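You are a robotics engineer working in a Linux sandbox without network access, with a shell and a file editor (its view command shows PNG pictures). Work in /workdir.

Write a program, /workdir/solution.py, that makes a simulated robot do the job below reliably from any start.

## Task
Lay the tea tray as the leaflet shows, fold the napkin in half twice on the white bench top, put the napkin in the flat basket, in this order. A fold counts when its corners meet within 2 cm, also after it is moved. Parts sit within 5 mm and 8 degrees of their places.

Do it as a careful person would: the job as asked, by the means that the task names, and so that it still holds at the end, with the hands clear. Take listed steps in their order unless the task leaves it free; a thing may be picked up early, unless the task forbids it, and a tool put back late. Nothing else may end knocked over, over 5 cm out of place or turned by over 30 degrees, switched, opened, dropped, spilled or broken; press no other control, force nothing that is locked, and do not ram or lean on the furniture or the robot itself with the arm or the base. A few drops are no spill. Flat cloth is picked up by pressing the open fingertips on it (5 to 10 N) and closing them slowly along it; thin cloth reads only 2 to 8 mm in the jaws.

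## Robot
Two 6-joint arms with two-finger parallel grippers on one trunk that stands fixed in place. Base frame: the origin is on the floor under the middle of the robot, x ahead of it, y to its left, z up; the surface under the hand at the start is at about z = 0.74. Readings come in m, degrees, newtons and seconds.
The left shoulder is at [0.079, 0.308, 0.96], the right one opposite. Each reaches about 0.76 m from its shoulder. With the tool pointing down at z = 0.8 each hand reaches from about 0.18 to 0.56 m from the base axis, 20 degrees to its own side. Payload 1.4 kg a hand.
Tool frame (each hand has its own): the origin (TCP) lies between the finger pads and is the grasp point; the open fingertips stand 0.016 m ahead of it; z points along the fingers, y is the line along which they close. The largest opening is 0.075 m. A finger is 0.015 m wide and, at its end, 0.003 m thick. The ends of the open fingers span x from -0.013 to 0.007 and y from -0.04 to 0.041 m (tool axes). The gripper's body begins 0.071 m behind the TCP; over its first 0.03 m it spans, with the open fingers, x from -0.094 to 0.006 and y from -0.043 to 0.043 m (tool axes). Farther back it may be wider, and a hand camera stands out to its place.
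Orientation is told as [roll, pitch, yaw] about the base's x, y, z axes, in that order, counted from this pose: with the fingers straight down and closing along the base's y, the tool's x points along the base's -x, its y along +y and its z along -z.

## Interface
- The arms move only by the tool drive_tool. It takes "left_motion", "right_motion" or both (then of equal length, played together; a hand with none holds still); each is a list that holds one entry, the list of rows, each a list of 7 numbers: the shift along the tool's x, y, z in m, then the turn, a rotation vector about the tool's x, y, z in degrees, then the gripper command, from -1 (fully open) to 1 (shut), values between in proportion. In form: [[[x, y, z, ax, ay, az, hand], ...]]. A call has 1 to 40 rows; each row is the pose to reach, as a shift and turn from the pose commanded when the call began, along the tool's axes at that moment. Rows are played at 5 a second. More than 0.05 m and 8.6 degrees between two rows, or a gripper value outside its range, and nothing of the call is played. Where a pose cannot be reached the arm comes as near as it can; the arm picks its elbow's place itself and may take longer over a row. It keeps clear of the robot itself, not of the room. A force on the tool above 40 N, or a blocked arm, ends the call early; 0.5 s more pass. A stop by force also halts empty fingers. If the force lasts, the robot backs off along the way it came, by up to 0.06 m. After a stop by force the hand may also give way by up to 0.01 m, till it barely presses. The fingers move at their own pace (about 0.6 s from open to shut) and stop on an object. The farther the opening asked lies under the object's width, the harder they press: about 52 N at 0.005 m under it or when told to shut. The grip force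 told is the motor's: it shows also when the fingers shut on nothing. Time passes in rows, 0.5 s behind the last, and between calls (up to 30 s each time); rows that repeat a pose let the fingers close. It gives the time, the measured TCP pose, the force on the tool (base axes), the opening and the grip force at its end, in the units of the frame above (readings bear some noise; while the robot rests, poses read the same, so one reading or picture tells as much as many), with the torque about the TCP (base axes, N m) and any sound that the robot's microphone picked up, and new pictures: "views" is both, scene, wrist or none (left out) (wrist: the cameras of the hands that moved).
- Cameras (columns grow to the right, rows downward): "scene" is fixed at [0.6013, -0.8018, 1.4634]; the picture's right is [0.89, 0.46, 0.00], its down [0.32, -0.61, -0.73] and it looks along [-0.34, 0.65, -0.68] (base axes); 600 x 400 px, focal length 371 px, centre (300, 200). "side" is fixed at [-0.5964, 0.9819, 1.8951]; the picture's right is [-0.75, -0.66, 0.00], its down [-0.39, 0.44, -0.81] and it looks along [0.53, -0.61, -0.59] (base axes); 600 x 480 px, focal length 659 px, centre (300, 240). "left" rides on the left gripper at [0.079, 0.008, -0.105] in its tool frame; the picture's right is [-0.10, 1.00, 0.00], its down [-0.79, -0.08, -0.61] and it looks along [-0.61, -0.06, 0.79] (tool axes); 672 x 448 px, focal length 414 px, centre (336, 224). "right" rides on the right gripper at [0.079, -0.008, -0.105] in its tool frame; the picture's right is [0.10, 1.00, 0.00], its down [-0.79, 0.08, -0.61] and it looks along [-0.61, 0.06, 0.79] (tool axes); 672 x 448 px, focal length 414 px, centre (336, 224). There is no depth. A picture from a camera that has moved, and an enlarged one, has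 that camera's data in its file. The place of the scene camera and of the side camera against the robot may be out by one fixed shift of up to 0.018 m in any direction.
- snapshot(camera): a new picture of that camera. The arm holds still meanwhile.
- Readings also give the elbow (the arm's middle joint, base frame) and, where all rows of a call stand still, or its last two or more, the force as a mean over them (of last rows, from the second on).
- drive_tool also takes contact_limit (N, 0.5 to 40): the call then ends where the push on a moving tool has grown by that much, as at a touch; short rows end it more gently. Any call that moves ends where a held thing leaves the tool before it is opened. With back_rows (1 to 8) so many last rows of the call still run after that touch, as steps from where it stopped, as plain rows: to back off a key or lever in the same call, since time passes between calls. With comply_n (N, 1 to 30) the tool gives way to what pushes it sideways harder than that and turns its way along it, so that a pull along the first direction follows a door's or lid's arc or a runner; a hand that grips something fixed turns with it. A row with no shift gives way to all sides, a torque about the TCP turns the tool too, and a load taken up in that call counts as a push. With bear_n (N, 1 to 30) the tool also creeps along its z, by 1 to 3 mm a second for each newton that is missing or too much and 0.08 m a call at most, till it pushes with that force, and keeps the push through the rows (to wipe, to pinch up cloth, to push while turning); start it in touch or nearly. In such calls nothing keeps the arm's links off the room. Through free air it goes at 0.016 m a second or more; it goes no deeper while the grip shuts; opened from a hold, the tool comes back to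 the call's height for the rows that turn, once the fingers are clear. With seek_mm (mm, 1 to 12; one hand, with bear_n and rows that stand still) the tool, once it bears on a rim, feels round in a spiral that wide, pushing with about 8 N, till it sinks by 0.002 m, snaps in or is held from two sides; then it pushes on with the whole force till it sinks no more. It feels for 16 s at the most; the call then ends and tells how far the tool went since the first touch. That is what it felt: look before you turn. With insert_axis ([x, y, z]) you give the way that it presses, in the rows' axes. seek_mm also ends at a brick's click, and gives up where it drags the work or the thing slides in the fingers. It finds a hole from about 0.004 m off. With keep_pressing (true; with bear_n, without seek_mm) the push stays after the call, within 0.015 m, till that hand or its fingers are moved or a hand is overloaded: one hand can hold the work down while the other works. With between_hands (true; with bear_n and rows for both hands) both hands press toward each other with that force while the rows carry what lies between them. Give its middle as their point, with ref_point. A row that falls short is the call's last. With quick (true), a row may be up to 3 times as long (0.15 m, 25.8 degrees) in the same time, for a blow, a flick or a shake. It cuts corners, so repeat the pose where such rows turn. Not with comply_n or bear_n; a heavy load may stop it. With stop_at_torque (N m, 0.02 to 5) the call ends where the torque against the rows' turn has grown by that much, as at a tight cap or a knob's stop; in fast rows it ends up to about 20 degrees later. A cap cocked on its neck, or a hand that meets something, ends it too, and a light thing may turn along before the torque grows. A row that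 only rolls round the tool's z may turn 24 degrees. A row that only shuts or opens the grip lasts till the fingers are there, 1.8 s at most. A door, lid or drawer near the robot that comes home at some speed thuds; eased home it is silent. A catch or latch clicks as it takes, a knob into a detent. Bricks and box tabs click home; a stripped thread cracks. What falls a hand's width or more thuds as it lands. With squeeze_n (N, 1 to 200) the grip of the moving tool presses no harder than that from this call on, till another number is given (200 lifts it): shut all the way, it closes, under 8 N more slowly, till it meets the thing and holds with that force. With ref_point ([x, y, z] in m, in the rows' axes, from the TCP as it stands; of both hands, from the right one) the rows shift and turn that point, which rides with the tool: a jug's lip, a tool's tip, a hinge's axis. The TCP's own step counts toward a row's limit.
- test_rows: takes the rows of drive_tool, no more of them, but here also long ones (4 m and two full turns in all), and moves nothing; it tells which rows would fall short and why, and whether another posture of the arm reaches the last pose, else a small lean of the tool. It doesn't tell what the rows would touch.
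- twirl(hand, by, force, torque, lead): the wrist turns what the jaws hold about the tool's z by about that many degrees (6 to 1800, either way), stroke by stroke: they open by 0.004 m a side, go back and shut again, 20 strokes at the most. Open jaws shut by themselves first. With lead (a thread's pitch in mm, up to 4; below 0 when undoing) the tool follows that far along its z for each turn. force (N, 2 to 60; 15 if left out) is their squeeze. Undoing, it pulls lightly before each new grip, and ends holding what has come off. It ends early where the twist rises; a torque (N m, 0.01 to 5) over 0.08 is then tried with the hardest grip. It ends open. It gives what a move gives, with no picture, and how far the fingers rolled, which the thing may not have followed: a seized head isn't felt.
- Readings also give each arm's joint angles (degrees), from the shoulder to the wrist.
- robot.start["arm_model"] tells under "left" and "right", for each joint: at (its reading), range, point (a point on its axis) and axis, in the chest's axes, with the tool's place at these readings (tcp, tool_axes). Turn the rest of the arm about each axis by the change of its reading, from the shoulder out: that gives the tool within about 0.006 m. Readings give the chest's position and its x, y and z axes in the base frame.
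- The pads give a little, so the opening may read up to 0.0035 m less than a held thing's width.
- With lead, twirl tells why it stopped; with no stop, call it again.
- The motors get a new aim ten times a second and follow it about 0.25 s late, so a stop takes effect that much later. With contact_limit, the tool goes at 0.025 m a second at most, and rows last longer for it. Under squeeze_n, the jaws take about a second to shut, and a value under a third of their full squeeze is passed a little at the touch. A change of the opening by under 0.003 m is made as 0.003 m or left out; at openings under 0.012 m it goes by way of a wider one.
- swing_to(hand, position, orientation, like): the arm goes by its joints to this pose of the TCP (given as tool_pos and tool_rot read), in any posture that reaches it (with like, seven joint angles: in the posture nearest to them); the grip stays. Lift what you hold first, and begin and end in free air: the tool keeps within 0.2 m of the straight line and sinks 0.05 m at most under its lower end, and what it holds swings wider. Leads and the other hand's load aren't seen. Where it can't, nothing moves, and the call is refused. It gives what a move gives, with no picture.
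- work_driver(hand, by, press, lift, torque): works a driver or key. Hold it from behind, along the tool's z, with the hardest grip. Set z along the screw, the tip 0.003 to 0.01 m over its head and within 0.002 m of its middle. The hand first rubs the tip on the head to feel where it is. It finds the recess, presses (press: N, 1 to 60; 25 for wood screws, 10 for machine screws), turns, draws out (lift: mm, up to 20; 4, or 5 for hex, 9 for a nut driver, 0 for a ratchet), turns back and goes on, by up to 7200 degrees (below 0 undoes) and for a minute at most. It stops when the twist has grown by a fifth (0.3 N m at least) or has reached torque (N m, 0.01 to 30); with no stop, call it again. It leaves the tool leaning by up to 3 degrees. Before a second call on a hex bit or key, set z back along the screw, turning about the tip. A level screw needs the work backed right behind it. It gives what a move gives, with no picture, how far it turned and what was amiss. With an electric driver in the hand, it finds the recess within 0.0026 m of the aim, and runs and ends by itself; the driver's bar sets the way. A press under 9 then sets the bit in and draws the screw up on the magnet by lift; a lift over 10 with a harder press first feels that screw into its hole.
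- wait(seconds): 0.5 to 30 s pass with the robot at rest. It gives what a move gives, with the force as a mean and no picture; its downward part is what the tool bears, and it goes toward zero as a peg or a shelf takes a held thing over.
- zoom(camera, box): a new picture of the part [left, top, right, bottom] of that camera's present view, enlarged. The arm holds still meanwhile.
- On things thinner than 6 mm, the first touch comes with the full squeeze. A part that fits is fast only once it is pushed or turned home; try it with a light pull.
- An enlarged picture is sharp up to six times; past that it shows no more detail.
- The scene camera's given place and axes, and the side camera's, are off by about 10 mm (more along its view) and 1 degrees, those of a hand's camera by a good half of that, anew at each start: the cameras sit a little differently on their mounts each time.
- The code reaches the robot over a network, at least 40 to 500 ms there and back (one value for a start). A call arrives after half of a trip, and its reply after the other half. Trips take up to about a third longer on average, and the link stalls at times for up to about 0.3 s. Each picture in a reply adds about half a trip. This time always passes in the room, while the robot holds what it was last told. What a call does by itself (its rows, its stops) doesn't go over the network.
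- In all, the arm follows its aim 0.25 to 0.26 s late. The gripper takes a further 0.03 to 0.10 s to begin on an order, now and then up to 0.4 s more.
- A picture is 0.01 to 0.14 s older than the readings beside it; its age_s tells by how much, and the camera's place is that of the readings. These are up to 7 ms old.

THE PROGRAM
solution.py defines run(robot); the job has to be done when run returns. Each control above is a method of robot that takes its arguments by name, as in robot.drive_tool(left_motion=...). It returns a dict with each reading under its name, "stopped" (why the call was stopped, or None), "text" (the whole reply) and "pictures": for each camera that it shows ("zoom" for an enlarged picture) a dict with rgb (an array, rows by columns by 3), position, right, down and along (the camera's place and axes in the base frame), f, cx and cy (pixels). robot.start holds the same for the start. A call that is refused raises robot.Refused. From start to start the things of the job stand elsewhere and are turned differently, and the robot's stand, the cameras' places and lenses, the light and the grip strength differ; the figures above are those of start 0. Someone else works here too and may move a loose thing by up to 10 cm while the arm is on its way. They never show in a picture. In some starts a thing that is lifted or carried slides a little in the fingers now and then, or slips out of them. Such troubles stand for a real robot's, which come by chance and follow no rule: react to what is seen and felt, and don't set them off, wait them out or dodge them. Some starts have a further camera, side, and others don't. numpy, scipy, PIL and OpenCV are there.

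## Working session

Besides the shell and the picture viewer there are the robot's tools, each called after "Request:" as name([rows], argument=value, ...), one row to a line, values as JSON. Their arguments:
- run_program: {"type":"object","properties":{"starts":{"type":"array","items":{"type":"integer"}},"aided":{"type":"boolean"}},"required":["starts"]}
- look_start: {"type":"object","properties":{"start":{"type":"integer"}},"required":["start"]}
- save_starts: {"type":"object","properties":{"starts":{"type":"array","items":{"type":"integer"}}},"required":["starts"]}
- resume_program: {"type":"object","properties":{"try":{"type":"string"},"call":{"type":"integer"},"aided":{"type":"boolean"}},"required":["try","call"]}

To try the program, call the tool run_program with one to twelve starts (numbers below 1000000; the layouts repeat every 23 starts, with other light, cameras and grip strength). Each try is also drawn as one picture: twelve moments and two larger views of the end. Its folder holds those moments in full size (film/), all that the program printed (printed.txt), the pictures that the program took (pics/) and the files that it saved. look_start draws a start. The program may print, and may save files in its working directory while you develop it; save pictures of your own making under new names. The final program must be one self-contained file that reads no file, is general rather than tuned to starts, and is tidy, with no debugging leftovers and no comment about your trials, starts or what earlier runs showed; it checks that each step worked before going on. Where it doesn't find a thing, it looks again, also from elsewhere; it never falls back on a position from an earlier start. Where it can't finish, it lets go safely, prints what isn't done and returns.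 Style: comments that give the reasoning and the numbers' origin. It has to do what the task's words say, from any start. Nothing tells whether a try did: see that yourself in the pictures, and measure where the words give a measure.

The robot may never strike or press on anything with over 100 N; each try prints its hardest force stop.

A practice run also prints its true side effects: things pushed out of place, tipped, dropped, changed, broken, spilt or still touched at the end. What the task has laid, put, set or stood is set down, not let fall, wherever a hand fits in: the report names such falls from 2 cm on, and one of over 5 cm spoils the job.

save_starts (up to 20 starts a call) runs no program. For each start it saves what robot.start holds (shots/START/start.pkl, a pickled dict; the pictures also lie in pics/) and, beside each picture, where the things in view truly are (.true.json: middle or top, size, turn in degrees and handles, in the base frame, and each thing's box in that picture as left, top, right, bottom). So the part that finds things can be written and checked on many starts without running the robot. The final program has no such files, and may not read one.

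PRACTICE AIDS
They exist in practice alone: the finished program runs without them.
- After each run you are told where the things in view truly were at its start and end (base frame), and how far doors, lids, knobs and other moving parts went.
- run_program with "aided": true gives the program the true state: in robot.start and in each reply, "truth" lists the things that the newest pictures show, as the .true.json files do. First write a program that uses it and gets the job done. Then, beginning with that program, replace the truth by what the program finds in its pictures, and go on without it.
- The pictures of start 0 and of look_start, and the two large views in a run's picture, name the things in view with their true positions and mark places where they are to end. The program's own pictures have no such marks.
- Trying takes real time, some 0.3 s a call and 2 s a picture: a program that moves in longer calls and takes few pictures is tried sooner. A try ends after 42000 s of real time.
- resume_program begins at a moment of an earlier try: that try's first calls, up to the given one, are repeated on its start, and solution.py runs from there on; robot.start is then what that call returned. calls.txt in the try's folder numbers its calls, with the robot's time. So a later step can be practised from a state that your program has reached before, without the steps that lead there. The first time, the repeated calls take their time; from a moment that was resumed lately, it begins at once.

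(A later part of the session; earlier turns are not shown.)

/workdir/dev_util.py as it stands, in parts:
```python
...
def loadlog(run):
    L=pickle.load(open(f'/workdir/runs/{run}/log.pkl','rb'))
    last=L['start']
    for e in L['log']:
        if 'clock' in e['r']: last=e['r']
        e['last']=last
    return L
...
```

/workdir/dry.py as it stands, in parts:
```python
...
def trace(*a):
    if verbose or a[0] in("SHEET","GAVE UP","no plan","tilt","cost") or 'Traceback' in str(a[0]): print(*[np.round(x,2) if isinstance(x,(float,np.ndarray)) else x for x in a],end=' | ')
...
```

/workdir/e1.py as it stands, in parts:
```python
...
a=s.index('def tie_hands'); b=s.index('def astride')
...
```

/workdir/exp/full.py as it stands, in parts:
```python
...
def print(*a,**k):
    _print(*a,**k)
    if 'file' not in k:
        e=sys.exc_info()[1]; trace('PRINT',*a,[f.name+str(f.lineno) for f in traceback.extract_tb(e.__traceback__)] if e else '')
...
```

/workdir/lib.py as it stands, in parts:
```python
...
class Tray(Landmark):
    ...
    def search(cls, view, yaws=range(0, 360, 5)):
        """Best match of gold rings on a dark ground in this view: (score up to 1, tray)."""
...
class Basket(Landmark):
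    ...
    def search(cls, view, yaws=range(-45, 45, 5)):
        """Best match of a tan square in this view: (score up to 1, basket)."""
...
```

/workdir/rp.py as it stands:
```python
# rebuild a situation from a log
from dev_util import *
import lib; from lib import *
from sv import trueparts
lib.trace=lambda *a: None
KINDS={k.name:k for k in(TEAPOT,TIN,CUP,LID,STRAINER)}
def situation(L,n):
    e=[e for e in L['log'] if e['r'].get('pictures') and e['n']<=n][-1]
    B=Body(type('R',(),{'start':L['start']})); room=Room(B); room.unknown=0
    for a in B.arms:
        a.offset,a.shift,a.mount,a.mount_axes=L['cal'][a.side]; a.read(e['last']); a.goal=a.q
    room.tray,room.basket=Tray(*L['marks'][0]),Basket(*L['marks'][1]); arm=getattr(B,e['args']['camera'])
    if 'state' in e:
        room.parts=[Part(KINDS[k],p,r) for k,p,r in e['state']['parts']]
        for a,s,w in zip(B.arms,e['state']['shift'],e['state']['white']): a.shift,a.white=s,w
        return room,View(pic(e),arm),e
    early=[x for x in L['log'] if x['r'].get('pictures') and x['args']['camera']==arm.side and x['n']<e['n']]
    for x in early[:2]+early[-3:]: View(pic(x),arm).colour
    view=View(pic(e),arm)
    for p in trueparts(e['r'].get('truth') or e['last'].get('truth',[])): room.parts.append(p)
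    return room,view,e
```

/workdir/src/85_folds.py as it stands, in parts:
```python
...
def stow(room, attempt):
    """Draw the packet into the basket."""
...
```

Request:
run_program(starts=[230,232,235,236,239,242,244,245,247,250,210,211], aided=true)

```text
start 230: the program ran to its end; ended at 333 s after 172 calls; force stops 0; side effects: none; picture: runs/045_start230/film.png
truly, at the start (base frame, m): tea tray middle [0.309, 0.223, 0.748], turned -93.0 degrees; clay teapot middle [0.52, 0.067, 0.773], turned 4.0 degrees; tea tin middle [0.429, 0.404, 0.774], turned 87.0 degrees; small cup middle [0.576, 0.263, 0.768], turned -158.0 degrees; small cup middle [0.442, -0.382, 0.768], turned 43.0 degrees; small cup middle [0.611, -0.466, 0.768], turned 127.0 degrees; tea strainer middle [0.559, -0.351, 0.758], turned 93.0 degrees; teapot lid middle [0.441, -0.494, 0.753], turned -67.0 degrees; napkin middle [0.384, -0.151, 0.74], its own corners [[0.229, 0.008, 0.742], [0.226, -0.295, 0.741], [0.53, -0.303, 0.741], [0.532, -0.001, 0.741]], 100% lying open; white bench top top [0.528, -0.15, 0.74], turned -90.0 degrees; napkin basket top [0.283, -0.45, 0.744], turned -91.0 degrees; flat basket middle [0.283, -0.45, 0.754], turned -91.0 degrees
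truly, at the end (base frame, m): tea tray middle [0.309, 0.223, 0.748], turned -93.0 degrees; clay teapot middle [0.521, 0.066, 0.773], turned 6.0 degrees; tea tin middle [0.429, 0.404, 0.774], turned 87.0 degrees; small cup middle [0.576, 0.263, 0.768], turned -158.0 degrees; small cup middle [0.442, -0.382, 0.768], turned 43.0 degrees; small cup middle [0.611, -0.466, 0.768], turned 127.0 degrees; tea strainer middle [0.559, -0.351, 0.758], turned 93.0 degrees; teapot lid middle [0.441, -0.494, 0.753], turned -67.0 degrees; napkin middle [0.253, -0.442, 0.752], its own corners [[0.298, -0.363, 0.76], [0.297, -0.361, 0.762], [0.319, -0.361, 0.758], [0.311, -0.383, 0.748]], 26% lying open; white bench top top [0.528, -0.15, 0.74], turned -90.0 degrees; napkin basket top [0.282, -0.453, 0.744], turned -91.0 degrees; flat basket middle [0.282, -0.453, 0.754], turned -91.0 degrees

start 232: the program ran to its end; ended at 325 s after 170 calls; force stops 0; side effects: none; picture: runs/045_start232/film.png
truly, at the start (base frame, m): tea tray middle [0.367, 0.387, 0.748], turned -87.0 degrees; clay teapot middle [0.578, 0.322, 0.773], turned 0.0 degrees; tea tin middle [0.76, 0.353, 0.774], turned -31.0 degrees; small cup middle [0.649, 0.528, 0.768], turned -75.0 degrees; small cup middle [0.676, -0.341, 0.768], turned -127.0 degrees; small cup middle [0.637, -0.237, 0.768], turned 156.0 degrees; tea strainer middle [0.546, -0.172, 0.758], turned -99.0 degrees; teapot lid middle [0.554, -0.351, 0.753], turned -85.0 degrees; napkin middle [0.452, 0.05, 0.74], its own corners [[0.287, 0.199, 0.742], [0.303, -0.103, 0.741], [0.607, -0.093, 0.741], [0.591, 0.209, 0.741]], 100% lying open; white bench top top [0.578, 0.05, 0.74], turned -90.0 degrees;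 napkin basket top [0.354, -0.275, 0.744], turned -99.0 degrees; flat basket middle [0.354, -0.275, 0.754], turned -99.0 degrees
truly, at the end (base frame, m): tea tray middle [0.367, 0.387, 0.748], turned -87.0 degrees; clay teapot middle [0.578, 0.322, 0.773], turned 0.0 degrees; tea tin middle [0.76, 0.353, 0.774], turned -31.0 degrees; small cup middle [0.649, 0.528, 0.768], turned -75.0 degrees; small cup middle [0.676, -0.341, 0.768], turned -127.0 degrees; small cup middle [0.637, -0.237, 0.768], turned 156.0 degrees; tea strainer middle [0.546, -0.172, 0.758], turned -99.0 degrees; teapot lid middle [0.554, -0.351, 0.753], turned -85.0 degrees; napkin middle [0.351, -0.261, 0.748], its own corners [[0.419, -0.191, 0.77], [0.429, -0.192, 0.761], [0.43, -0.194, 0.745], [0.426, -0.227, 0.747]], 29% lying open; white bench top top [0.578, 0.05, 0.74], turned -90.0 degrees; napkin basket top [0.354, -0.275, 0.744], turned -99.0 degrees; flat basket middle [0.354, -0.275, 0.754], turned -99.0 degrees

start 235: the program ran to its end; ended at 314 s after 171 calls; force stops 0; side effects: none; picture: runs/045_start235/film.png
truly, at the start (base frame, m): tea tray middle [0.364, 0.256, 0.748], turned -90.0 degrees; clay teapot middle [0.583, 0.172, 0.773], turned -7.0 degrees; tea tin middle [0.538, 0.395, 0.774], turned 117.0 degrees; small cup middle [0.668, 0.318, 0.768], turned 26.0 degrees; small cup middle [0.634, -0.22, 0.768], turned -149.0 degrees; small cup middle [0.557, -0.437, 0.768], turned -141.0 degrees; tea strainer middle [0.518, -0.24, 0.758], turned -92.0 degrees; teapot lid middle [0.67, -0.517, 0.753], turned 146.0 degrees; napkin middle [0.426, -0.054, 0.74], its own corners [[0.26, 0.093, 0.742], [0.279, -0.208, 0.741],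 [0.582, -0.196, 0.741], [0.564, 0.106, 0.741]], 100% lying open; white bench top top [0.578, -0.05, 0.74], turned -90.0 degrees; napkin basket top [0.352, -0.35, 0.744], turned -102.0 degrees; flat basket middle [0.352, -0.35, 0.754], turned -102.0 degrees
truly, at the end (base frame, m): tea tray middle [0.364, 0.256, 0.748], turned -90.0 degrees; clay teapot middle [0.583, 0.172, 0.773], turned -7.0 degrees; tea tin middle [0.538, 0.395, 0.774], turned 117.0 degrees; small cup middle [0.668, 0.318, 0.768], turned 26.0 degrees; small cup middle [0.634, -0.22, 0.768], turned -149.0 degrees; small cup middle [0.557, -0.437, 0.768], turned -141.0 degrees; tea strainer middle [0.518, -0.24, 0.758], turned -92.0 degrees; teapot lid middle [0.67, -0.517, 0.753], turned 146.0 degrees; napkin middle [0.344, -0.325, 0.749], its own corners [[0.42, -0.266, 0.779], [0.424, -0.269, 0.771], [0.423, -0.27, 0.761], [0.429, -0.3, 0.746]], 29% lying open; white bench top top [0.578, -0.05, 0.74], turned -90.0 degrees; napkin basket top [0.352, -0.35, 0.744], turned -102.0 degrees; flat basket middle [0.352, -0.35, 0.754], turned -102.0 degrees

start 236: the program ran to its end; ended at 191 s after 49 calls; force stops 0; side effects: none; picture: runs/045_start236/film.png
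truly, at the start (base frame, m): tea tray middle [0.322, 0.469, 0.748], turned 88.0 degrees; clay teapot middle [0.544, 0.408, 0.773], turned -46.0 degrees; tea tin middle [0.484, 0.541, 0.774], turned 74.0 degrees; small cup middle [0.596, 0.263, 0.768], turned 142.0 degrees; small cup middle [0.618, -0.144, 0.768], turned 171.0 degrees; small cup middle [0.461, -0.381, 0.768], turned -163.0 degrees; tea strainer middle [0.554, -0.413, 0.758], turned 175.0 degrees; teapot lid middle [0.592, 0.013, 0.753], turned 14.0 degrees; napkin middle [0.362, 0.1, 0.74], its own corners [[0.218, 0.269, 0.742], [0.195, -0.032, 0.741], [0.497, -0.062, 0.741], [0.52, 0.239, 0.741]], 100% lying open; white bench top top [0.528, 0.1, 0.74], turned -90.0 degrees; napkin basket top [0.355, -0.203, 0.744], turned -102.0 degrees; flat basket middle [0.355, -0.203, 0.754], turned -102.0 degrees
truly, at the end (base frame, m): tea tray middle [0.322, 0.469, 0.748], turned 88.0 degrees; clay teapot middle [0.544, 0.408, 0.773], turned -46.0 degrees; tea tin middle [0.484, 0.541, 0.774], turned 74.0 degrees; small cup middle [0.596, 0.263, 0.768], turned 142.0 degrees; small cup middle [0.618, -0.144, 0.768], turned 171.0 degrees; small cup middle [0.461, -0.381, 0.768], turned -163.0 degrees; tea strainer middle [0.554, -0.413, 0.758], turned 175.0 degrees; teapot lid middle [0.592, 0.013, 0.753], turned 14.0 degrees; napkin middle [0.362, 0.1, 0.74], its own corners [[0.218, 0.269, 0.742], [0.195, -0.032, 0.741], [0.497, -0.062, 0.741], [0.52, 0.239, 0.741]], 100% lying open; white bench top top [0.528, 0.1, 0.74], turned -90.0 degrees; napkin basket top [0.355, -0.203, 0.744], turned -102.0 degrees; flat basket middle [0.355, -0.203, 0.754], turned -102.0 degrees
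Trying again: there is no room on the bench to fold the napkin in.
Trying again: there is no room on the bench to fold the napkin in.
Trying again: there is no room on the bench to fold the napkin in.
Trying again: there is no room on the bench to fold the napkin in.

start 239: the program ran to its end; ended at 328 s after 162 calls; force stops 0; side effects: none; picture: runs/045_start239/film.png
truly, at the start (base frame, m): tea tray middle [0.347, 0.134, 0.748], turned -180.0 degrees; clay teapot middle [0.567, 0.177, 0.773], turned 82.0 degrees; tea tin middle [0.476, 0.33, 0.774], turned -168.0 degrees; small cup middle [0.585, 0.003, 0.768], turned -136.0 degrees; small cup middle [0.543, -0.553, 0.768], turned 179.0 degrees; small cup middle [0.573, -0.633, 0.768], turned -79.0 degrees; tea strainer middle [0.587, -0.145, 0.758], turned 49.0 degrees; teapot lid middle [0.605, -0.311, 0.753], turned -73.0 degrees; napkin middle [0.384, -0.151, 0.74], its own corners [[0.229, 0.008, 0.742], [0.226, -0.295, 0.741], [0.53, -0.303, 0.741], [0.532, -0.001, 0.741]], 100% lying open; white bench top top [0.528, -0.15, 0.74], turned -90.0 degrees; napkin basket top [0.306, -0.435, 0.744], turned -92.0 degrees; flat basket middle [0.306, -0.435, 0.754], turned -92.0 degrees
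truly, at the end (base frame, m): tea tray middle [0.347, 0.134, 0.748], turned -180.0 degrees; clay teapot middle [0.567, 0.177, 0.773], turned 82.0 degrees; tea tin middle [0.476, 0.33, 0.774], turned -168.0 degrees; small cup middle [0.585, 0.003, 0.768], turned -136.0 degrees; small cup middle [0.543, -0.553, 0.768], turned 179.0 degrees; small cup middle [0.573, -0.633, 0.768], turned -79.0 degrees; tea strainer middle [0.587, -0.145, 0.759], turned 49.0 degrees; teapot lid middle [0.605, -0.311, 0.753], turned -73.0 degrees; napkin middle [0.319, -0.416, 0.751], its own corners [[0.401, -0.352, 0.759], [0.4, -0.366, 0.771], [0.4, -0.369, 0.769], [0.388, -0.399, 0.754]], 28% lying open; white bench top top [0.528, -0.15, 0.74], turned -90.0 degrees; napkin basket top [0.305, -0.438, 0.744], turned -92.0 degrees; flat basket middle [0.305, -0.438, 0.754], turned -92.0 degrees

start 242: the program ran to its end; ended at 371 s after 169 calls; force stops 0; side effects: none; picture: runs/045_start242/film.png
truly, at the start (base frame, m): tea tray middle [0.365, 0.238, 0.748], turned -81.0 degrees; clay teapot middle [0.57, 0.172, 0.773], turned 180.0 degrees; tea tin middle [0.597, 0.432, 0.774], turned -125.0 degrees; small cup middle [0.55, 0.331, 0.768], turned -114.0 degrees; small cup middle [0.576, -0.349, 0.768], turned -113.0 degrees; small cup middle [0.656, -0.444, 0.768], turned 93.0 degrees; tea strainer middle [0.517, -0.475, 0.758], turned -150.0 degrees; teapot lid middle [0.565, -0.259, 0.753], turned 2.0 degrees; napkin middle [0.369, -0.112, 0.74], its own corners [[0.206, 0.038, 0.742], [0.219, -0.264, 0.741], [0.523, -0.256, 0.741], [0.509, 0.046, 0.741]], 100% lying open; white bench top top [0.528, -0.1, 0.74], turned -90.0 degrees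; napkin basket top [0.294, -0.393, 0.744], turned -85.0 degrees; flat basket middle [0.294, -0.393, 0.754], turned -85.0 degrees
truly, at the end (base frame, m): tea tray middle [0.365, 0.238, 0.748], turned -81.0 degrees; clay teapot middle [0.57, 0.172, 0.773], turned 180.0 degrees; tea tin middle [0.597, 0.432, 0.774], turned -125.0 degrees; small cup middle [0.55, 0.331, 0.768], turned -114.0 degrees; small cup middle [0.576, -0.349, 0.768], turned -113.0 degrees; small cup middle [0.656, -0.444, 0.768], turned 93.0 degrees; tea strainer middle [0.517, -0.475, 0.758], turned -150.0 degrees; teapot lid middle [0.565, -0.259, 0.753], turned 2.0 degrees; napkin middle [0.292, -0.386, 0.747], its own corners [[0.354, -0.295, 0.753], [0.358, -0.297, 0.746], [0.364, -0.314, 0.745], [0.356, -0.342, 0.748]], 29% lying open; white bench top top [0.528, -0.1, 0.74], turned -90.0 degrees; napkin basket top [0.294, -0.394, 0.744], turned -85.0 degrees; flat basket middle [0.294, -0.394, 0.754], turned -85.0 degrees

start 244: the program ran to its end; ended at 108 s after 49 calls; force stops 0; side effects: none; picture: runs/045_start244/film.png
truly, at the start (base frame, m): tea tray middle [0.327, 0.254, 0.748], turned -98.0 degrees; clay teapot middle [0.534, 0.193, 0.773], turned -96.0 degrees; tea tin middle [0.606, 0.333, 0.774], turned -168.0 degrees; small cup middle [0.394, 0.486, 0.768], turned 21.0 degrees; small cup middle [0.506, -0.361, 0.768], turned -55.0 degrees; small cup middle [0.464, -0.528, 0.768], turned -45.0 degrees; tea strainer middle [0.67, -0.364, 0.758], turned -23.0 degrees; teapot lid middle [0.582, -0.125, 0.753], turned 14.0 degrees; napkin middle [0.363, -0.049, 0.74], its own corners [[0.215, 0.117, 0.742], [0.198, -0.185, 0.741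], [0.501, -0.208, 0.741], [0.518, 0.094, 0.741]], 100% lying open; white bench top top [0.528, -0.05, 0.74], turned -90.0 degrees; napkin basket top [0.325, -0.329, 0.744], turned -83.0 degrees; flat basket middle [0.325, -0.329, 0.754], turned -83.0 degrees
truly, at the end (base frame, m): tea tray middle [0.327, 0.254, 0.748], turned -98.0 degrees; clay teapot middle [0.534, 0.193, 0.773], turned -96.0 degrees; tea tin middle [0.606, 0.333, 0.774], turned -168.0 degrees; small cup middle [0.394, 0.486, 0.768], turned 21.0 degrees; small cup middle [0.506, -0.361, 0.768], turned -55.0 degrees; small cup middle [0.464, -0.528, 0.768], turned -45.0 degrees; tea strainer middle [0.67, -0.364, 0.758], turned -23.0 degrees; teapot lid middle [0.582, -0.125, 0.753], turned 14.0 degrees; napkin middle [0.363, -0.049, 0.74], its own corners [[0.215, 0.117, 0.742], [0.198, -0.185, 0.741], [0.501, -0.208, 0.741], [0.518, 0.094, 0.741]], 100% lying open; white bench top top [0.528, -0.05, 0.74], turned -90.0 degrees; napkin basket top [0.325, -0.329, 0.744], turned -83.0 degrees; flat basket middle [0.325, -0.329, 0.754], turned -83.0 degrees
Trying again: there is no room on the bench to fold the napkin in.
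Trying again: there is no room on the bench to fold the napkin in.
Trying again: there is no room on the bench to fold the napkin in.
Trying again: there is no room on the bench to fold the napkin in.

start 245: the program ran to its end; ended at 334 s after 172 calls; force stops 0; side effects: none; picture: runs/045_start245/film.png
truly, at the start (base frame, m): tea tray middle [0.349, 0.373, 0.748], turned -93.0 degrees; clay teapot middle [0.548, 0.276, 0.773], turned -7.0 degrees; tea tin middle [0.653, 0.472, 0.774], turned 126.0 degrees; small cup middle [0.346, 0.564, 0.768], turned 90.0 degrees; small cup middle [0.549, -0.23, 0.768], turned -78.0 degrees; small cup middle [0.615, -0.383, 0.768], turned 76.0 degrees; tea strainer middle [0.5, -0.408, 0.758], turned 124.0 degrees; teapot lid middle [0.671, -0.177, 0.753], turned -76.0 degrees; napkin middle [0.48, 0.044, 0.74], its own corners [[0.323, 0.2, 0.742], [0.324, -0.102, 0.741], [0.628, -0.106, 0.741], [0.627, 0.195, 0.741]], 100% lying open; white bench top top [0.578, 0.05, 0.74], turned -90.0 degrees; napkin basket top [0.351, -0.223, 0.744], turned -84.0 degrees; flat basket middle [0.351, -0.223, 0.754], turned -84.0 degrees
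truly, at the end (base frame, m): tea tray middle [0.349, 0.373, 0.748], turned -93.0 degrees; clay teapot middle [0.551, 0.276, 0.773], turned -4.0 degrees; tea tin middle [0.653, 0.472, 0.774], turned 126.0 degrees; small cup middle [0.346, 0.564, 0.768], turned 90.0 degrees; small cup middle [0.549, -0.23, 0.768], turned -78.0 degrees; small cup middle [0.615, -0.383, 0.768], turned 76.0 degrees; tea strainer middle [0.5, -0.408, 0.758], turned 124.0 degrees; teapot lid middle [0.671, -0.177, 0.753], turned -76.0 degrees; napkin middle [0.327, -0.211, 0.75], its own corners [[0.367, -0.128, 0.767], [0.399, -0.133, 0.747], [0.401, -0.134, 0.745], [0.391, -0.159, 0.747]], 27% lying open; white bench top top [0.578, 0.05, 0.74], turned -90.0 degrees; napkin basket top [0.351, -0.223, 0.744], turned -84.0 degrees; flat basket middle [0.351, -0.223, 0.754], turned -84.0 degrees

start 247: the program ran to its end; ended at 317 s after 168 calls; force stops 0; side effects: none; picture: runs/045_start247/film.png
truly, at the start (base frame, m): tea tray middle [0.338, 0.159, 0.748], turned -89.0 degrees; clay teapot middle [0.54, 0.09, 0.773], turned -6.0 degrees; tea tin middle [0.569, 0.233, 0.774], turned 167.0 degrees; small cup middle [0.62, 0.362, 0.768], turned -169.0 degrees; small cup middle [0.561, -0.378, 0.768], turned 162.0 degrees; small cup middle [0.576, -0.536, 0.768], turned -111.0 degrees; tea strainer middle [0.627, -0.142, 0.758], turned 85.0 degrees; teapot lid middle [0.714, -0.371, 0.753], turned 5.0 degrees; napkin middle [0.385, -0.148, 0.74], its own corners [[0.231, 0.011, 0.742], [0.226, -0.291, 0.741], [0.53, -0.301, 0.741], [0.534, 0.001, 0.741]], 100% lying open; white bench top top [0.578, -0.15, 0.74], turned -90.0 degrees; napkin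 basket top [0.359, -0.46, 0.744], turned -91.0 degrees; flat basket middle [0.359, -0.46, 0.754], turned -91.0 degrees
truly, at the end (base frame, m): tea tray middle [0.338, 0.159, 0.748], turned -89.0 degrees; clay teapot middle [0.54, 0.09, 0.773], turned -6.0 degrees; tea tin middle [0.569, 0.233, 0.774], turned 167.0 degrees; small cup middle [0.62, 0.362, 0.768], turned -169.0 degrees; small cup middle [0.561, -0.378, 0.768], turned 162.0 degrees; small cup middle [0.576, -0.536, 0.768], turned -111.0 degrees; tea strainer middle [0.627, -0.142, 0.758], turned 85.0 degrees; teapot lid middle [0.714, -0.371, 0.753], turned 5.0 degrees; napkin middle [0.344, -0.437, 0.752], its own corners [[0.41, -0.372, 0.768], [0.404, -0.367, 0.79], [0.41, -0.368, 0.777], [0.393, -0.392, 0.75]], 27% lying open; white bench top top [0.578, -0.15, 0.74], turned -90.0 degrees; napkin basket top [0.359, -0.461, 0.744], turned -91.0 degrees; flat basket middle [0.359, -0.461, 0.754], turned -91.0 degrees

start 250: the program ran to its end; ended at 370 s after 185 calls; force stops 0; side effects: none; picture: runs/045_start250/film.png
truly, at the start (base frame, m): tea tray middle [0.319, 0.146, 0.748], turned -95.0 degrees; clay teapot middle [0.534, 0.163, 0.773], turned 176.0 degrees; tea tin middle [0.436, 0.324, 0.774], turned -13.0 degrees; small cup middle [0.615, 0.332, 0.768], turned -129.0 degrees; small cup middle [0.578, -0.316, 0.768], turned 22.0 degrees; small cup middle [0.478, -0.533, 0.768], turned 161.0 degrees; tea strainer middle [0.479, -0.415, 0.758], turned -75.0 degrees; teapot lid middle [0.579, -0.586, 0.753], turned -72.0 degrees; napkin middle [0.457, -0.143, 0.74], its own corners [[0.295, 0.008, 0.742], [0.306, -0.293, 0.741], [0.608,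 -0.289, 0.741], [0.599, 0.012, 0.741]], 100% lying open; white bench top top [0.528, -0.15, 0.74], turned -90.0 degrees; napkin basket top [0.32, -0.442, 0.744], turned -91.0 degrees; flat basket middle [0.32, -0.442, 0.754], turned -91.0 degrees
truly, at the end (base frame, m): tea tray middle [0.319, 0.146, 0.748], turned -95.0 degrees; clay teapot middle [0.534, 0.163, 0.773], turned 176.0 degrees; tea tin middle [0.436, 0.324, 0.774], turned -13.0 degrees; small cup middle [0.615, 0.332, 0.768], turned -129.0 degrees; small cup middle [0.578, -0.316, 0.768], turned 22.0 degrees; small cup middle [0.478, -0.533, 0.768], turned 161.0 degrees; tea strainer middle [0.479, -0.415, 0.758], turned -75.0 degrees; teapot lid middle [0.579, -0.586, 0.753], turned -72.0 degrees; napkin middle [0.323, -0.43, 0.747], its own corners [[0.399, -0.352, 0.746], [0.403, -0.357, 0.746], [0.4, -0.36, 0.745], [0.399, -0.394, 0.747]], 28% lying open; white bench top top [0.528, -0.15, 0.74], turned -90.0 degrees; napkin basket top [0.32, -0.442, 0.744], turned -91.0 degrees; flat basket middle [0.32, -0.442, 0.754], turned -91.0 degrees

start 210: the program ran to its end; ended at 372 s after 188 calls; force stops 0; side effects: none; picture: runs/045_start210/film.png
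truly, at the start (base frame, m): tea tray middle [0.308, 0.285, 0.748], turned -87.0 degrees; clay teapot middle [0.518, 0.174, 0.773], turned -8.0 degrees; tea tin middle [0.483, 0.429, 0.774], turned -46.0 degrees; small cup middle [0.51, 0.334, 0.768], turned 88.0 degrees; small cup middle [0.603, -0.551, 0.768], turned 37.0 degrees; small cup middle [0.594, -0.178, 0.768], turned -115.0 degrees; tea strainer middle [0.605, -0.001, 0.758], turned 159.0 degrees; teapot lid middle [0.538, -0.457, 0.753], turned -6.0 degrees; napkin middle [0.384, -0.051, 0.74], its own corners [[0.229, 0.108, 0.742], [0.226, -0.195, 0.741], [0.53, -0.203, 0.741], [0.532, 0.099, 0.741]], 100% lying open; white bench top top [0.528, -0.05, 0.74], turned -90.0 degrees; napkin basket top [0.35, -0.37, 0.744], turned 13.0 degrees; flat basket middle [0.35, -0.37, 0.754], turned 13.0 degrees
truly, at the end (base frame, m): tea tray middle [0.308, 0.285, 0.748], turned -87.0 degrees; clay teapot middle [0.518, 0.174, 0.773], turned -8.0 degrees; tea tin middle [0.483, 0.429, 0.774], turned -46.0 degrees; small cup middle [0.51, 0.334, 0.768], turned 88.0 degrees; small cup middle [0.603, -0.551, 0.768], turned 37.0 degrees; small cup middle [0.594, -0.178, 0.768], turned -115.0 degrees; tea strainer middle [0.605, -0.001, 0.758], turned 159.0 degrees; teapot lid middle [0.538, -0.457, 0.753], turned -6.0 degrees; napkin middle [0.335, -0.353, 0.75], its own corners [[0.385, -0.269, 0.774], [0.383, -0.27, 0.768], [0.384, -0.27, 0.761], [0.386, -0.291, 0.749]], 28% lying open; white bench top top [0.528, -0.05, 0.74], turned -90.0 degrees; napkin basket top [0.35, -0.373, 0.744], turned 13.0 degrees; flat basket middle [0.35, -0.373, 0.754], turned 13.0 degrees
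Trying again: a hand was stopped at the napkin.

start 211: the program ran to its end; ended at 330 s after 177 calls; force stops 0; side effects: none; picture: runs/045_start211/film.png
truly, at the start (base frame, m): tea tray middle [0.308, 0.239, 0.748], turned -96.0 degrees; clay teapot middle [0.558, 0.137, 0.773], turned 1.0 degrees; tea tin middle [0.499, 0.364, 0.774], turned 23.0 degrees; small cup middle [0.711, 0.19, 0.768], turned 68.0 degrees; small cup middle [0.548, -0.423, 0.768], turned 117.0 degrees; small cup middle [0.612, -0.179, 0.768], turned 153.0 degrees; tea strainer middle [0.612, -0.335, 0.758], turned 175.0 degrees; teapot lid middle [0.451, -0.333, 0.753], turned -99.0 degrees; napkin middle [0.329, -0.088, 0.74], its own corners [[0.172, 0.069, 0.742], [0.173, -0.234, 0.741], [0.476, -0.239, 0.741], [0.476, 0.064, 0.741]], 100% lying open; white bench top top [0.528, -0.1, 0.74], turned -90.0 degrees; napkin basket top [0.29, -0.39, 0.744], turned -91.0 degrees; flat basket middle [0.29, -0.39, 0.754], turned -91.0 degrees
truly, at the end (base frame, m): tea tray middle [0.308, 0.239, 0.748], turned -96.0 degrees; clay teapot middle [0.558, 0.137, 0.773], turned 1.0 degrees; tea tin middle [0.499, 0.364, 0.774], turned 23.0 degrees; small cup middle [0.711, 0.19, 0.768], turned 68.0 degrees; small cup middle [0.548, -0.423, 0.768], turned 117.0 degrees; small cup middle [0.612, -0.179, 0.768], turned 153.0 degrees; tea strainer middle [0.612, -0.335, 0.758], turned 175.0 degrees; teapot lid middle [0.451, -0.333, 0.753], turned -99.0 degrees; napkin middle [0.279, -0.371, 0.748], its own corners [[0.336, -0.297, 0.771], [0.346, -0.298, 0.763], [0.342, -0.297, 0.763], [0.356, -0.324, 0.745]], 29% lying open; white bench top top [0.528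, -0.1, 0.74], turned -90.0 degrees; napkin basket top [0.29, -0.39, 0.744], turned -91.0 degrees; flat basket middle [0.29, -0.39, 0.754], turned -91.0 degrees
```

```bash
cd /workdir; cat > t108.py <<'EOF'
import glob,re,sys,numpy as np
# per stow cycle: L4-mean(L1..L3) and L3-mean(L1,L2) change by phase
def parse(l):
    v=[list(map(int,m.split(','))) for m in re.findall(r'\[(-?\d+,-?\d+,-?\d+)\]',l)]
    return np.array(v[:4]),np.array(v[4]),int(re.search(r'MAX (\d+)',l)[1]),l.split('MAX')[1].split()[2]
for run in sys.argv[1:]:
  for d in sorted(glob.glob(f'runs/{run}_start*')):
    on=False; row=''; var=''
    for l in open(d+'/trace.txt'):
        w=l.split()
        if len(w)<2: continue
        if w[1]=='VARIANT': var='/'.join(w[3:])
        if w[1]=='packet' and 'MAX' in l:
            if row: print(row)
            P,at0,m,g=parse(l); on=True; prev=P; row=f"{d[-3:]} {var:8s} {m:2d} 43{(P[3]-P[2])[:2]}".replace('[ ','[')+' |'
        elif on and w[1] in('down','low','gripped','in','done','entry','basket') and 'MAX' in l:
            P,at,m,g=parse(l)
            if w[1]=='entry' or 'ent' in row: row+=f' {w[1][:3]} {m}'; continue
            D=P-prev; prev=P; a=(D[3]-D[2])[:2]; b=(D[2]-D[:2].mean(0))[:2]
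            row+=f" {w[1][:3]} {a[0]:+d},{a[1]:+d};{b[0]:+.0f},{b[1]:+.0f}"+(f' g{g} m{m} ' if w[1]=='gripped' else f' m{m}' if w[1]=='done' else '')
        elif on and w[1] in('EMPTY','GAVE','STOP','no'): row+=' '+w[1]
    if row: print(row)
EOF
python3 t108.py 045; python3 t104.py 045 | cut -c1-200 | sed 's/ln[^F]*F/F/g'; python3 t106.py 045 | cut -c1-160
```

```text
210 30/40    10 43[8 -7] | dow +0,-2;+0,+2 low +5,-5;+0,-0 gri +5,-1;-2,-3 g1.8 m23  in +2,+2;+2,-0 don +0,+0;+0,+2 m24
210 20/76    24 43[19 -16] | dow +0,+0;+0,+0 low +12,+3;+0,-0 gri +0,+2;+0,-1 g1.8 m32  in +0,+0;+0,+0 don +1,+2;+0,+0 m33
210 20/40    33 43[31 -12] | dow +0,+0;+0,+0 low +2,+5;-1,-7 gri +0,+0;+0,+0 g1.8 m34  in +0,-3;+0,+1 don +0,-2;+0,+0 m34
210 30/76    34 43[33 -9] | dow +0,+0;+0,+0 low +1,+0;+0,+0 gri -2,+1;+2,+0 g1.7 m33  ent 34 in 33 bas 33
211 20/76    29 43[22  3] | dow +1,-1;+0,+1 low +8,+4;+2,-3 gri -5,-1;-0,-1 g2.1 m33  in +1,+0;+0,-6 don -1,+3;-1,+2 m32
211 20/40    32 43[27  4] | dow +0,+1;-0,+3 low +1,+1;-1,+0 gri -4,+4;+6,-4 g1.8 m35  in -2,+6;-1,-0 don -2,+1;+1,+0 m34
211 30/76    34 43[25  5] | dow +0,+1;-2,+0 low +4,+1;+0,-1 EMPTY gri +3,+3;-0,-1 g57.9 m40 
211 30/40    40 43[32 13] | dow -2,-1;+1,+2 low +2,+2;-0,-0 gri +2,-2;-2,+0 g1.9 m41  ent 41 in 42 bas 42
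230 20/40    29 43[ 0 -10] | dow +0,+1;+2,-1 low +1,+1;+0,+0 gri -1,+0;+2,-2 g2.9 m31  in +0,+2;-2,+2 don +0,+0;+0,+0 m31
230 30/76    31 43[-1 -7] | dow -2,-1;-3,-11 low +3,+5;-0,-2 gri +16,+6;+0,+2 g1.7 m34  in +1,+0;+0,+2 don +0,+1;-2,+0 m34
230 30/40    34 43[18  2] | dow -2,+3;+1,-4 low -2,-12;-6,-10 gri +3,-3;-1,-2 g1.8 m36  in +0,+3;-2,-1 don -1,+3;-1,+0 m30
230 20/76    30 43[15 -4] | dow -2,-1;+1,-2 low +1,+2;+0,+0 gri +2,+0;+0,+0 g1.8 m31  ent 26 in 29 bas 29
232 30/76    15 43[ 8 -10] | dow +0,+0;+0,+0 low +13,+3;+2,-2 gri +2,+1;-1,+1 g2.0 m23  in +1,+4;-2,-4 don -2,-1;+1,+1 m22
232 30/40    22 43[21 -7] | dow +0,+0;+0,+0 low +5,+0;+0,+0 gri +0,+0;+0,-2 g1.7 m26  in +0,+3;+2,-6 don +0,+1;+0,+0 m26
232 20/76    26 43[25 -6] | dow +0,+0;+0,+0 low +8,+3;+0,-1 gri +3,+2;-0,+0 g1.7 m36  in +6,+1;+0,+0 don +0,+0;-0,+0 m41
232 20/40    41 43[42  0] | dow +0,+0;+0,+0 low +0,+6;+0,-12 gri +0,-2;-0,+3 g1.7 m42  ent 43 in 43 bas 43
235 30/40    13 43[11 -7] | dow +0,+0;+0,+0 low +6,-3;-1,-1 gri +6,+1;-1,-2 g1.9 m24  in +0,+3;+4,-4 don -1,+0;-0,+2 m23
235 20/76    23 43[21 -9] | dow +0,+0;+0,+0 low +4,+5;+0,+0 gri +7,+4;-0,-1 g1.9 m31  in +6,+6;+1,+0 don -1,+2;-0,-0 m37
235 20/40    37 43[37  4] | dow +5,+1;-1,+0 low +2,+5;+1,+0 gri +1,+3;-2,-0 g1.9 m46  in +0,+2;-0,-3 don +0,-2;+0,+1 m46
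235 30/76    46 43[45  9] | dow +0,+1;+0,+0 low +2,+2;-1,-0 gri -2,+2;+1,-1 g1.9 m47  ent 50 in 48 bas 48
239 20/40    12 43[ 6 -10] | dow -1,+0;-0,+0 low +10,-8;-7,-24 gri +3,+1;-0,-20 g1.5 m51  in +2,+7;+13,-4 don -2,-1;-3,+2 m49
239 30/76    49 43[12 -18] | dow -3,+1;+0,+0 low +14,+12;+3,+4 gri +8,+3;+2,-3 g2.2 m37  in +6,-8;+2,+0 don -5,+2;-2,-1 m44
239 30/40    44 43[31 -14] | dow -1,+0;+1,+2 low +0,+0;+2,+2 gri -1,-1;+0,-0 g2.2 m42  in +3,+0;-2,+0 don -2,-4;-1,+4 m41
239 20/76    41 43[30 -18] | dow +0,+0;+0,+0 low +7,+8;+3,+2 gri +0,+1;+1,-2 g1.8 m38  ent 51 in 52 bas 49
242 30/76    16 43[ 3 -16] | dow +0,+0;-1,-2 low +18,-1;+0,+1 gri +6,-2;-4,-0 g1.8 m33  in +1,+1;-1,+0 don +0,+2;-3,-0 m32
242 30/40    32 43[25 -19] | dow +0,+0;+0,+0 low +0,+2;+0,-1 gri +2,-1;-1,-0 g1.9 m32  in +2,+0;+1,-4 don -1,+2;-0,-1 m31
242 20/76    31 43[26 -16] | dow +0,+0;+0,+0 low +3,+2;-0,+0 gri +2,-1;+1,+0 g1.6 m34  in +3,+3;-0,-0 don -4,+1;+0,+0 m32
242 20/40    32 43[30 -12] | dow +9,+3;+0,+0 low +2,+2;-1,-0 gri +0,+0;+0,+0 g1.9 m41  ent 43 in 47 bas 47
245 20/76    15 43[9 -8] | dow +2,+0;-0,-2 low +4,+2;+0,+0 gri +1,+2;+0,-1 g1.7 m15  in +0,+1;+0,-2 don -1,+2;-0,-2 m17
245 20/40    17 43[14 -6] | dow +0,+0;+0,+0 low +9,-1;-2,-4 gri -8,+7;+12,-22 g1.7 m28  in -2,+3;+3,-1 don -1,-1;+0,+2 m26
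245 30/76    26 43[12 -3] | dow +2,+3;-4,+2 low +9,+2;+0,-0 gri +9,-2;+2,-2 g2.0 m32  in +12,+8;+0,+2 don -6,+3;-2,-0 m40
245 30/40    40 43[39 11] | dow +1,-2;+0,+1 low -2,+2;+1,-2 gri +1,-2;-4,+0 g1.7 m40  ent 48 in 44 bas 44
247 20/40     9 43[6 -8] | dow +1,+1;+0,+0 low +14,-1;-1,+2 gri +3,+1;+0,-2 g1.4 m25  in +2,+2;-1,-7 don -1,-2;-0,+0 m26
247 30/76    26 43[24 -10] | dow +0,+0;+0,+0 low +1,+3;+10,+2 gri +1,+0;+14,+10 g2.5 m48  in +4,+4;+4,+1 don -4,-2;+0,+2 m54
247 30/40    54 43[25 -7] | dow +0,+0;+0,+0 low +0,-1;-2,+0 gri +1,-2;-2,-2 g2.5 m50  in -1,-2;-0,-3 don -2,+3;+1,+2 m48
247 20/76    48 43[23 -9] | dow +0,+0;+0,+0 low +0,+0;+0,+0 gri +8,-3;-0,-1 g1.4 m57  ent 63 in 54 bas 48
250 30/76    13 43[11 -9] | dow +0,+2;+0,-1 low +5,-8;+0,+0 gri +7,-8;-1,+0 g2.3 m32  in +1,+2;-1,-1 don -2,+2;+1,+0 m29
250 30/40    29 43[20 -21] | dow +0,+0;+0,+0 low +2,+4;-0,-0 gri +2,+2;-1,-2 g1.8 m28  in +2,+2;+0,-2 don -1,-1;+0,+2 m28
250 20/76    28 43[23 -17] | dow +0,+1;+0,-1 low +13,+13;-2,-1 gri +1,+2;+0,+0 g1.7 m36  in -2,+1;+2,-2 don -1,-1;-0,+2 m34
250 20/40    34 43[34 -3] | dow +0,+0;-0,-2 low +4,+6;-2,-7 gri +0,+0;+0,+2 g1.7 m38  ent 39 in 41 bas 42
045/210  y=-0.05 x=0.38 | l tilt   0 s-1 at -124, -4 d  0,  1 F 11 in far 27 near 23 g2.0    | r tilt   0 s-1 at  128, -8 d -0, -1 F 10 in far 22 near 24 g1.8    1
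045/211  y=-0.08 x=0.32 | l tilt   0 s-1 at -127, -1 d -0, -0 F 10 in far 22 near 27 g1.9    | r tilt   0 s-1 at  126, -3 d -2,  3 F 10 in far 40 near 39 g1.8    2
045/230  y=-0.15 x=0.38 | l tilt   8 s-1 at -124, -3 d  1,  1 F 10 in far 26 near 27 g2.0    | r tilt  -0 s 1 at  125, -2 d  0, -2 F 10 in far 24 near 23 g1.8    2
045/232  y= 0.05 x=0.45 | l tilt   0 s-1 at -127, -2 d -0,  0 F 12 in far 26 near 24 g2.0    | r tilt   0 s 1 at  125, -1 d -0,  0 F 11 in far 23 near 23 g2.0    1
045/235  y=-0.05 x=0.42 | l tilt  -0 s-1 at -126, -1 d  0, -0 F 11 in far 26 near 24 g1.9    | r tilt  -0 s 1 at  125, -1 d -0,  0 F 10 in far 23 near 24 g1.9    2
045/239  y=-0.15 x=0.38 | l tilt   0 s-1 at -126, -1 d -0,  1 F 10 in far 26 near 24 g2.0    | r tilt  -0 s 1 at  124, -1 d  1, -1 F 10 in far 26 near 20 g2.0    2
045/242  y=-0.11 x=0.36 | l tilt   0 s-1 at -127, -1 d -0,  0 F 11 in far 25 near 24 g1.9    | r tilt  -1 s 1 at  123, -6 d  1, -0 F 12 in far 25 near 22 g1.8    2
045/245  y= 0.05 x=0.48 | l tilt   0 s-1 at -127, -2 d  0,  1 F 11 in far 27 near 23 g2.0    | r tilt   0 s-1 at  125, -2 d -0, -0 F 10 in far 25 near 22 g1.7    2
045/247  y=-0.14 x=0.38 | l tilt   8 s-1 at -121, -0 d -0, -0 F 12 in far 25 near 27 g1.8    | r tilt   0 s 1 at  128, -1 d  1,  1 F 11 in far 26 near 20 g2.2    1
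045/250  y=-0.14 x=0.45 | l tilt   8 s-1 at -119,  1 d -0, -1 F 11 in far 22 near 29 g1.9    | r tilt  -0 s 1 at  129, -1 d  1, -1 F 10 in far 25 near 19 g1.9    2
045/210  strip 1-2   5   2 4-3   4  -4 | cornererr  -5  -1 hang43 v -11 z  -1 mv 148 mz 312| lowerr   0  -3 | 1-2   2   0 4-3   8  -7 off   0   2 max  11 centre
045/211  strip 1-2  15  -3 4-3  16   0 | cornererr  -7  -5 hang43 v -11 z -12 mv 150 mz 308| lowerr   5   1 | 1-2  -7 -11 4-3  22   3 off   8  11 max  29 centre
045/230  strip 1-2   2   4 4-3   3  -7 | cornererr   0  -3 hang43 v -12 z   5 mv 152 mz 298| lowerr  10   5 | 1-2  11  21 4-3   0 -10 off   9   9 max  29 centre
045/232  strip 1-2   1   5 4-3   2  -6 | cornererr  -2   1 hang43 v -13 z   2 mv 148 mz 308| lowerr   0  -1 | 1-2   4  -2 4-3   8 -10 off  -8   0 max  15 centre
045/235  strip 1-2   3   4 4-3   5  -4 | cornererr  -2  -2 hang43 v -10 z   0 mv 150 mz 305| lowerr   2  -3 | 1-2   5  -4 4-3  11  -7 off  -3  -1 max  13 centre
045/239  strip 1-2   2   1 4-3   3  -5 | cornererr  -1  -2 hang43 v -12 z   2 mv 149 mz 305| lowerr   2   1 | 1-2   0  -1 4-3   6 -10 off  -2   5 max  12 centre
045/242  strip 1-2   3   4 4-3   4  -4 | cornererr  -4   4 hang43 v -25 z  12 mv 142 mz 304| lowerr  -1  -3 | 1-2   8   2 4-3   3 -16 off  -3  -2 max  16 centre
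045/245  strip 1-2   4   4 4-3   5  -4 | cornererr  -3   2 hang43 v -12 z   1 mv 146 mz 304| lowerr   0  -1 | 1-2   5   0 4-3   9  -8 off  -9  -2 max  16 centre
045/247  strip 1-2   1   3 4-3   3  -6 | cornererr  -3   0 hang43 v -11 z   3 mv 144 mz 310| lowerr   1  -3 | 1-2   4   5 4-3   6  -8 off   0  -1 max  10 centre
045/250  strip 1-2   4   1 4-3   5  -3 | cornererr  -1  -3 hang43 v -12 z   2 mv 148 mz 299| lowerr   5   0 | 1-2  -1  -7 4-3  11  -9 off   3   5 max  14 centre
```

```bash
cd /workdir
cat vw.py | head -20; python3 - <<'EOF'
from rp import *
for s in (250,232,242):
    L=loadlog(f'045_start{s}'); print(s,[(e['n'],e['tag']) for e in L['log'] if e['r'].get('pictures') and e['tag']])
EOF
```

```text
import sys
from dev_util import *
# vw.py cols scale RUN/start/n,n,n ...
cols=int(sys.argv[1]); sc=float(sys.argv[2]); ims=[];lab=[]
for spec in sys.argv[3:]:
    run,s,ns=spec.split('/'); L=loadlog(f'{run}_start{s}')
    for n in map(int,ns.split(',')):
        e=[e for e in L['log'] if e['r'].get('pictures') and e['n']<=n][-1]; im=pic(e)['rgb']
        if e['args'].get('camera') in('left','right'): im=im[::-1,::-1]
        ims.append(cv2.resize(im,(int(672*sc),int(448*sc)),interpolation=cv2.INTER_AREA)); lab.append(f"{s} {e['n']} {e['args'].get('camera','')[:1]}")
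sheet(ims,cols,'v/a.png',lab)
250 [(104, 'shut'), (105, 'shut'), (108, 'up'), (131, 'shut'), (132, 'shut'), (135, 'up'), (185, 'basketview')]
232 [(90, 'shut'), (91, 'shut'), (94, 'up'), (115, 'shut'), (116, 'shut'), (119, 'up'), (170, 'basketview')]
242 [(92, 'shut'), (93, 'shut'), (96, 'up'), (115, 'shut'), (116, 'shut'), (119, 'up'), (169, 'basketview')]
```

```bash
cd /workdir; python3 vw.py 3 0.72 045/250/185,105,108 045/242/169 045/232/170,91
```

```text
(no output)
```

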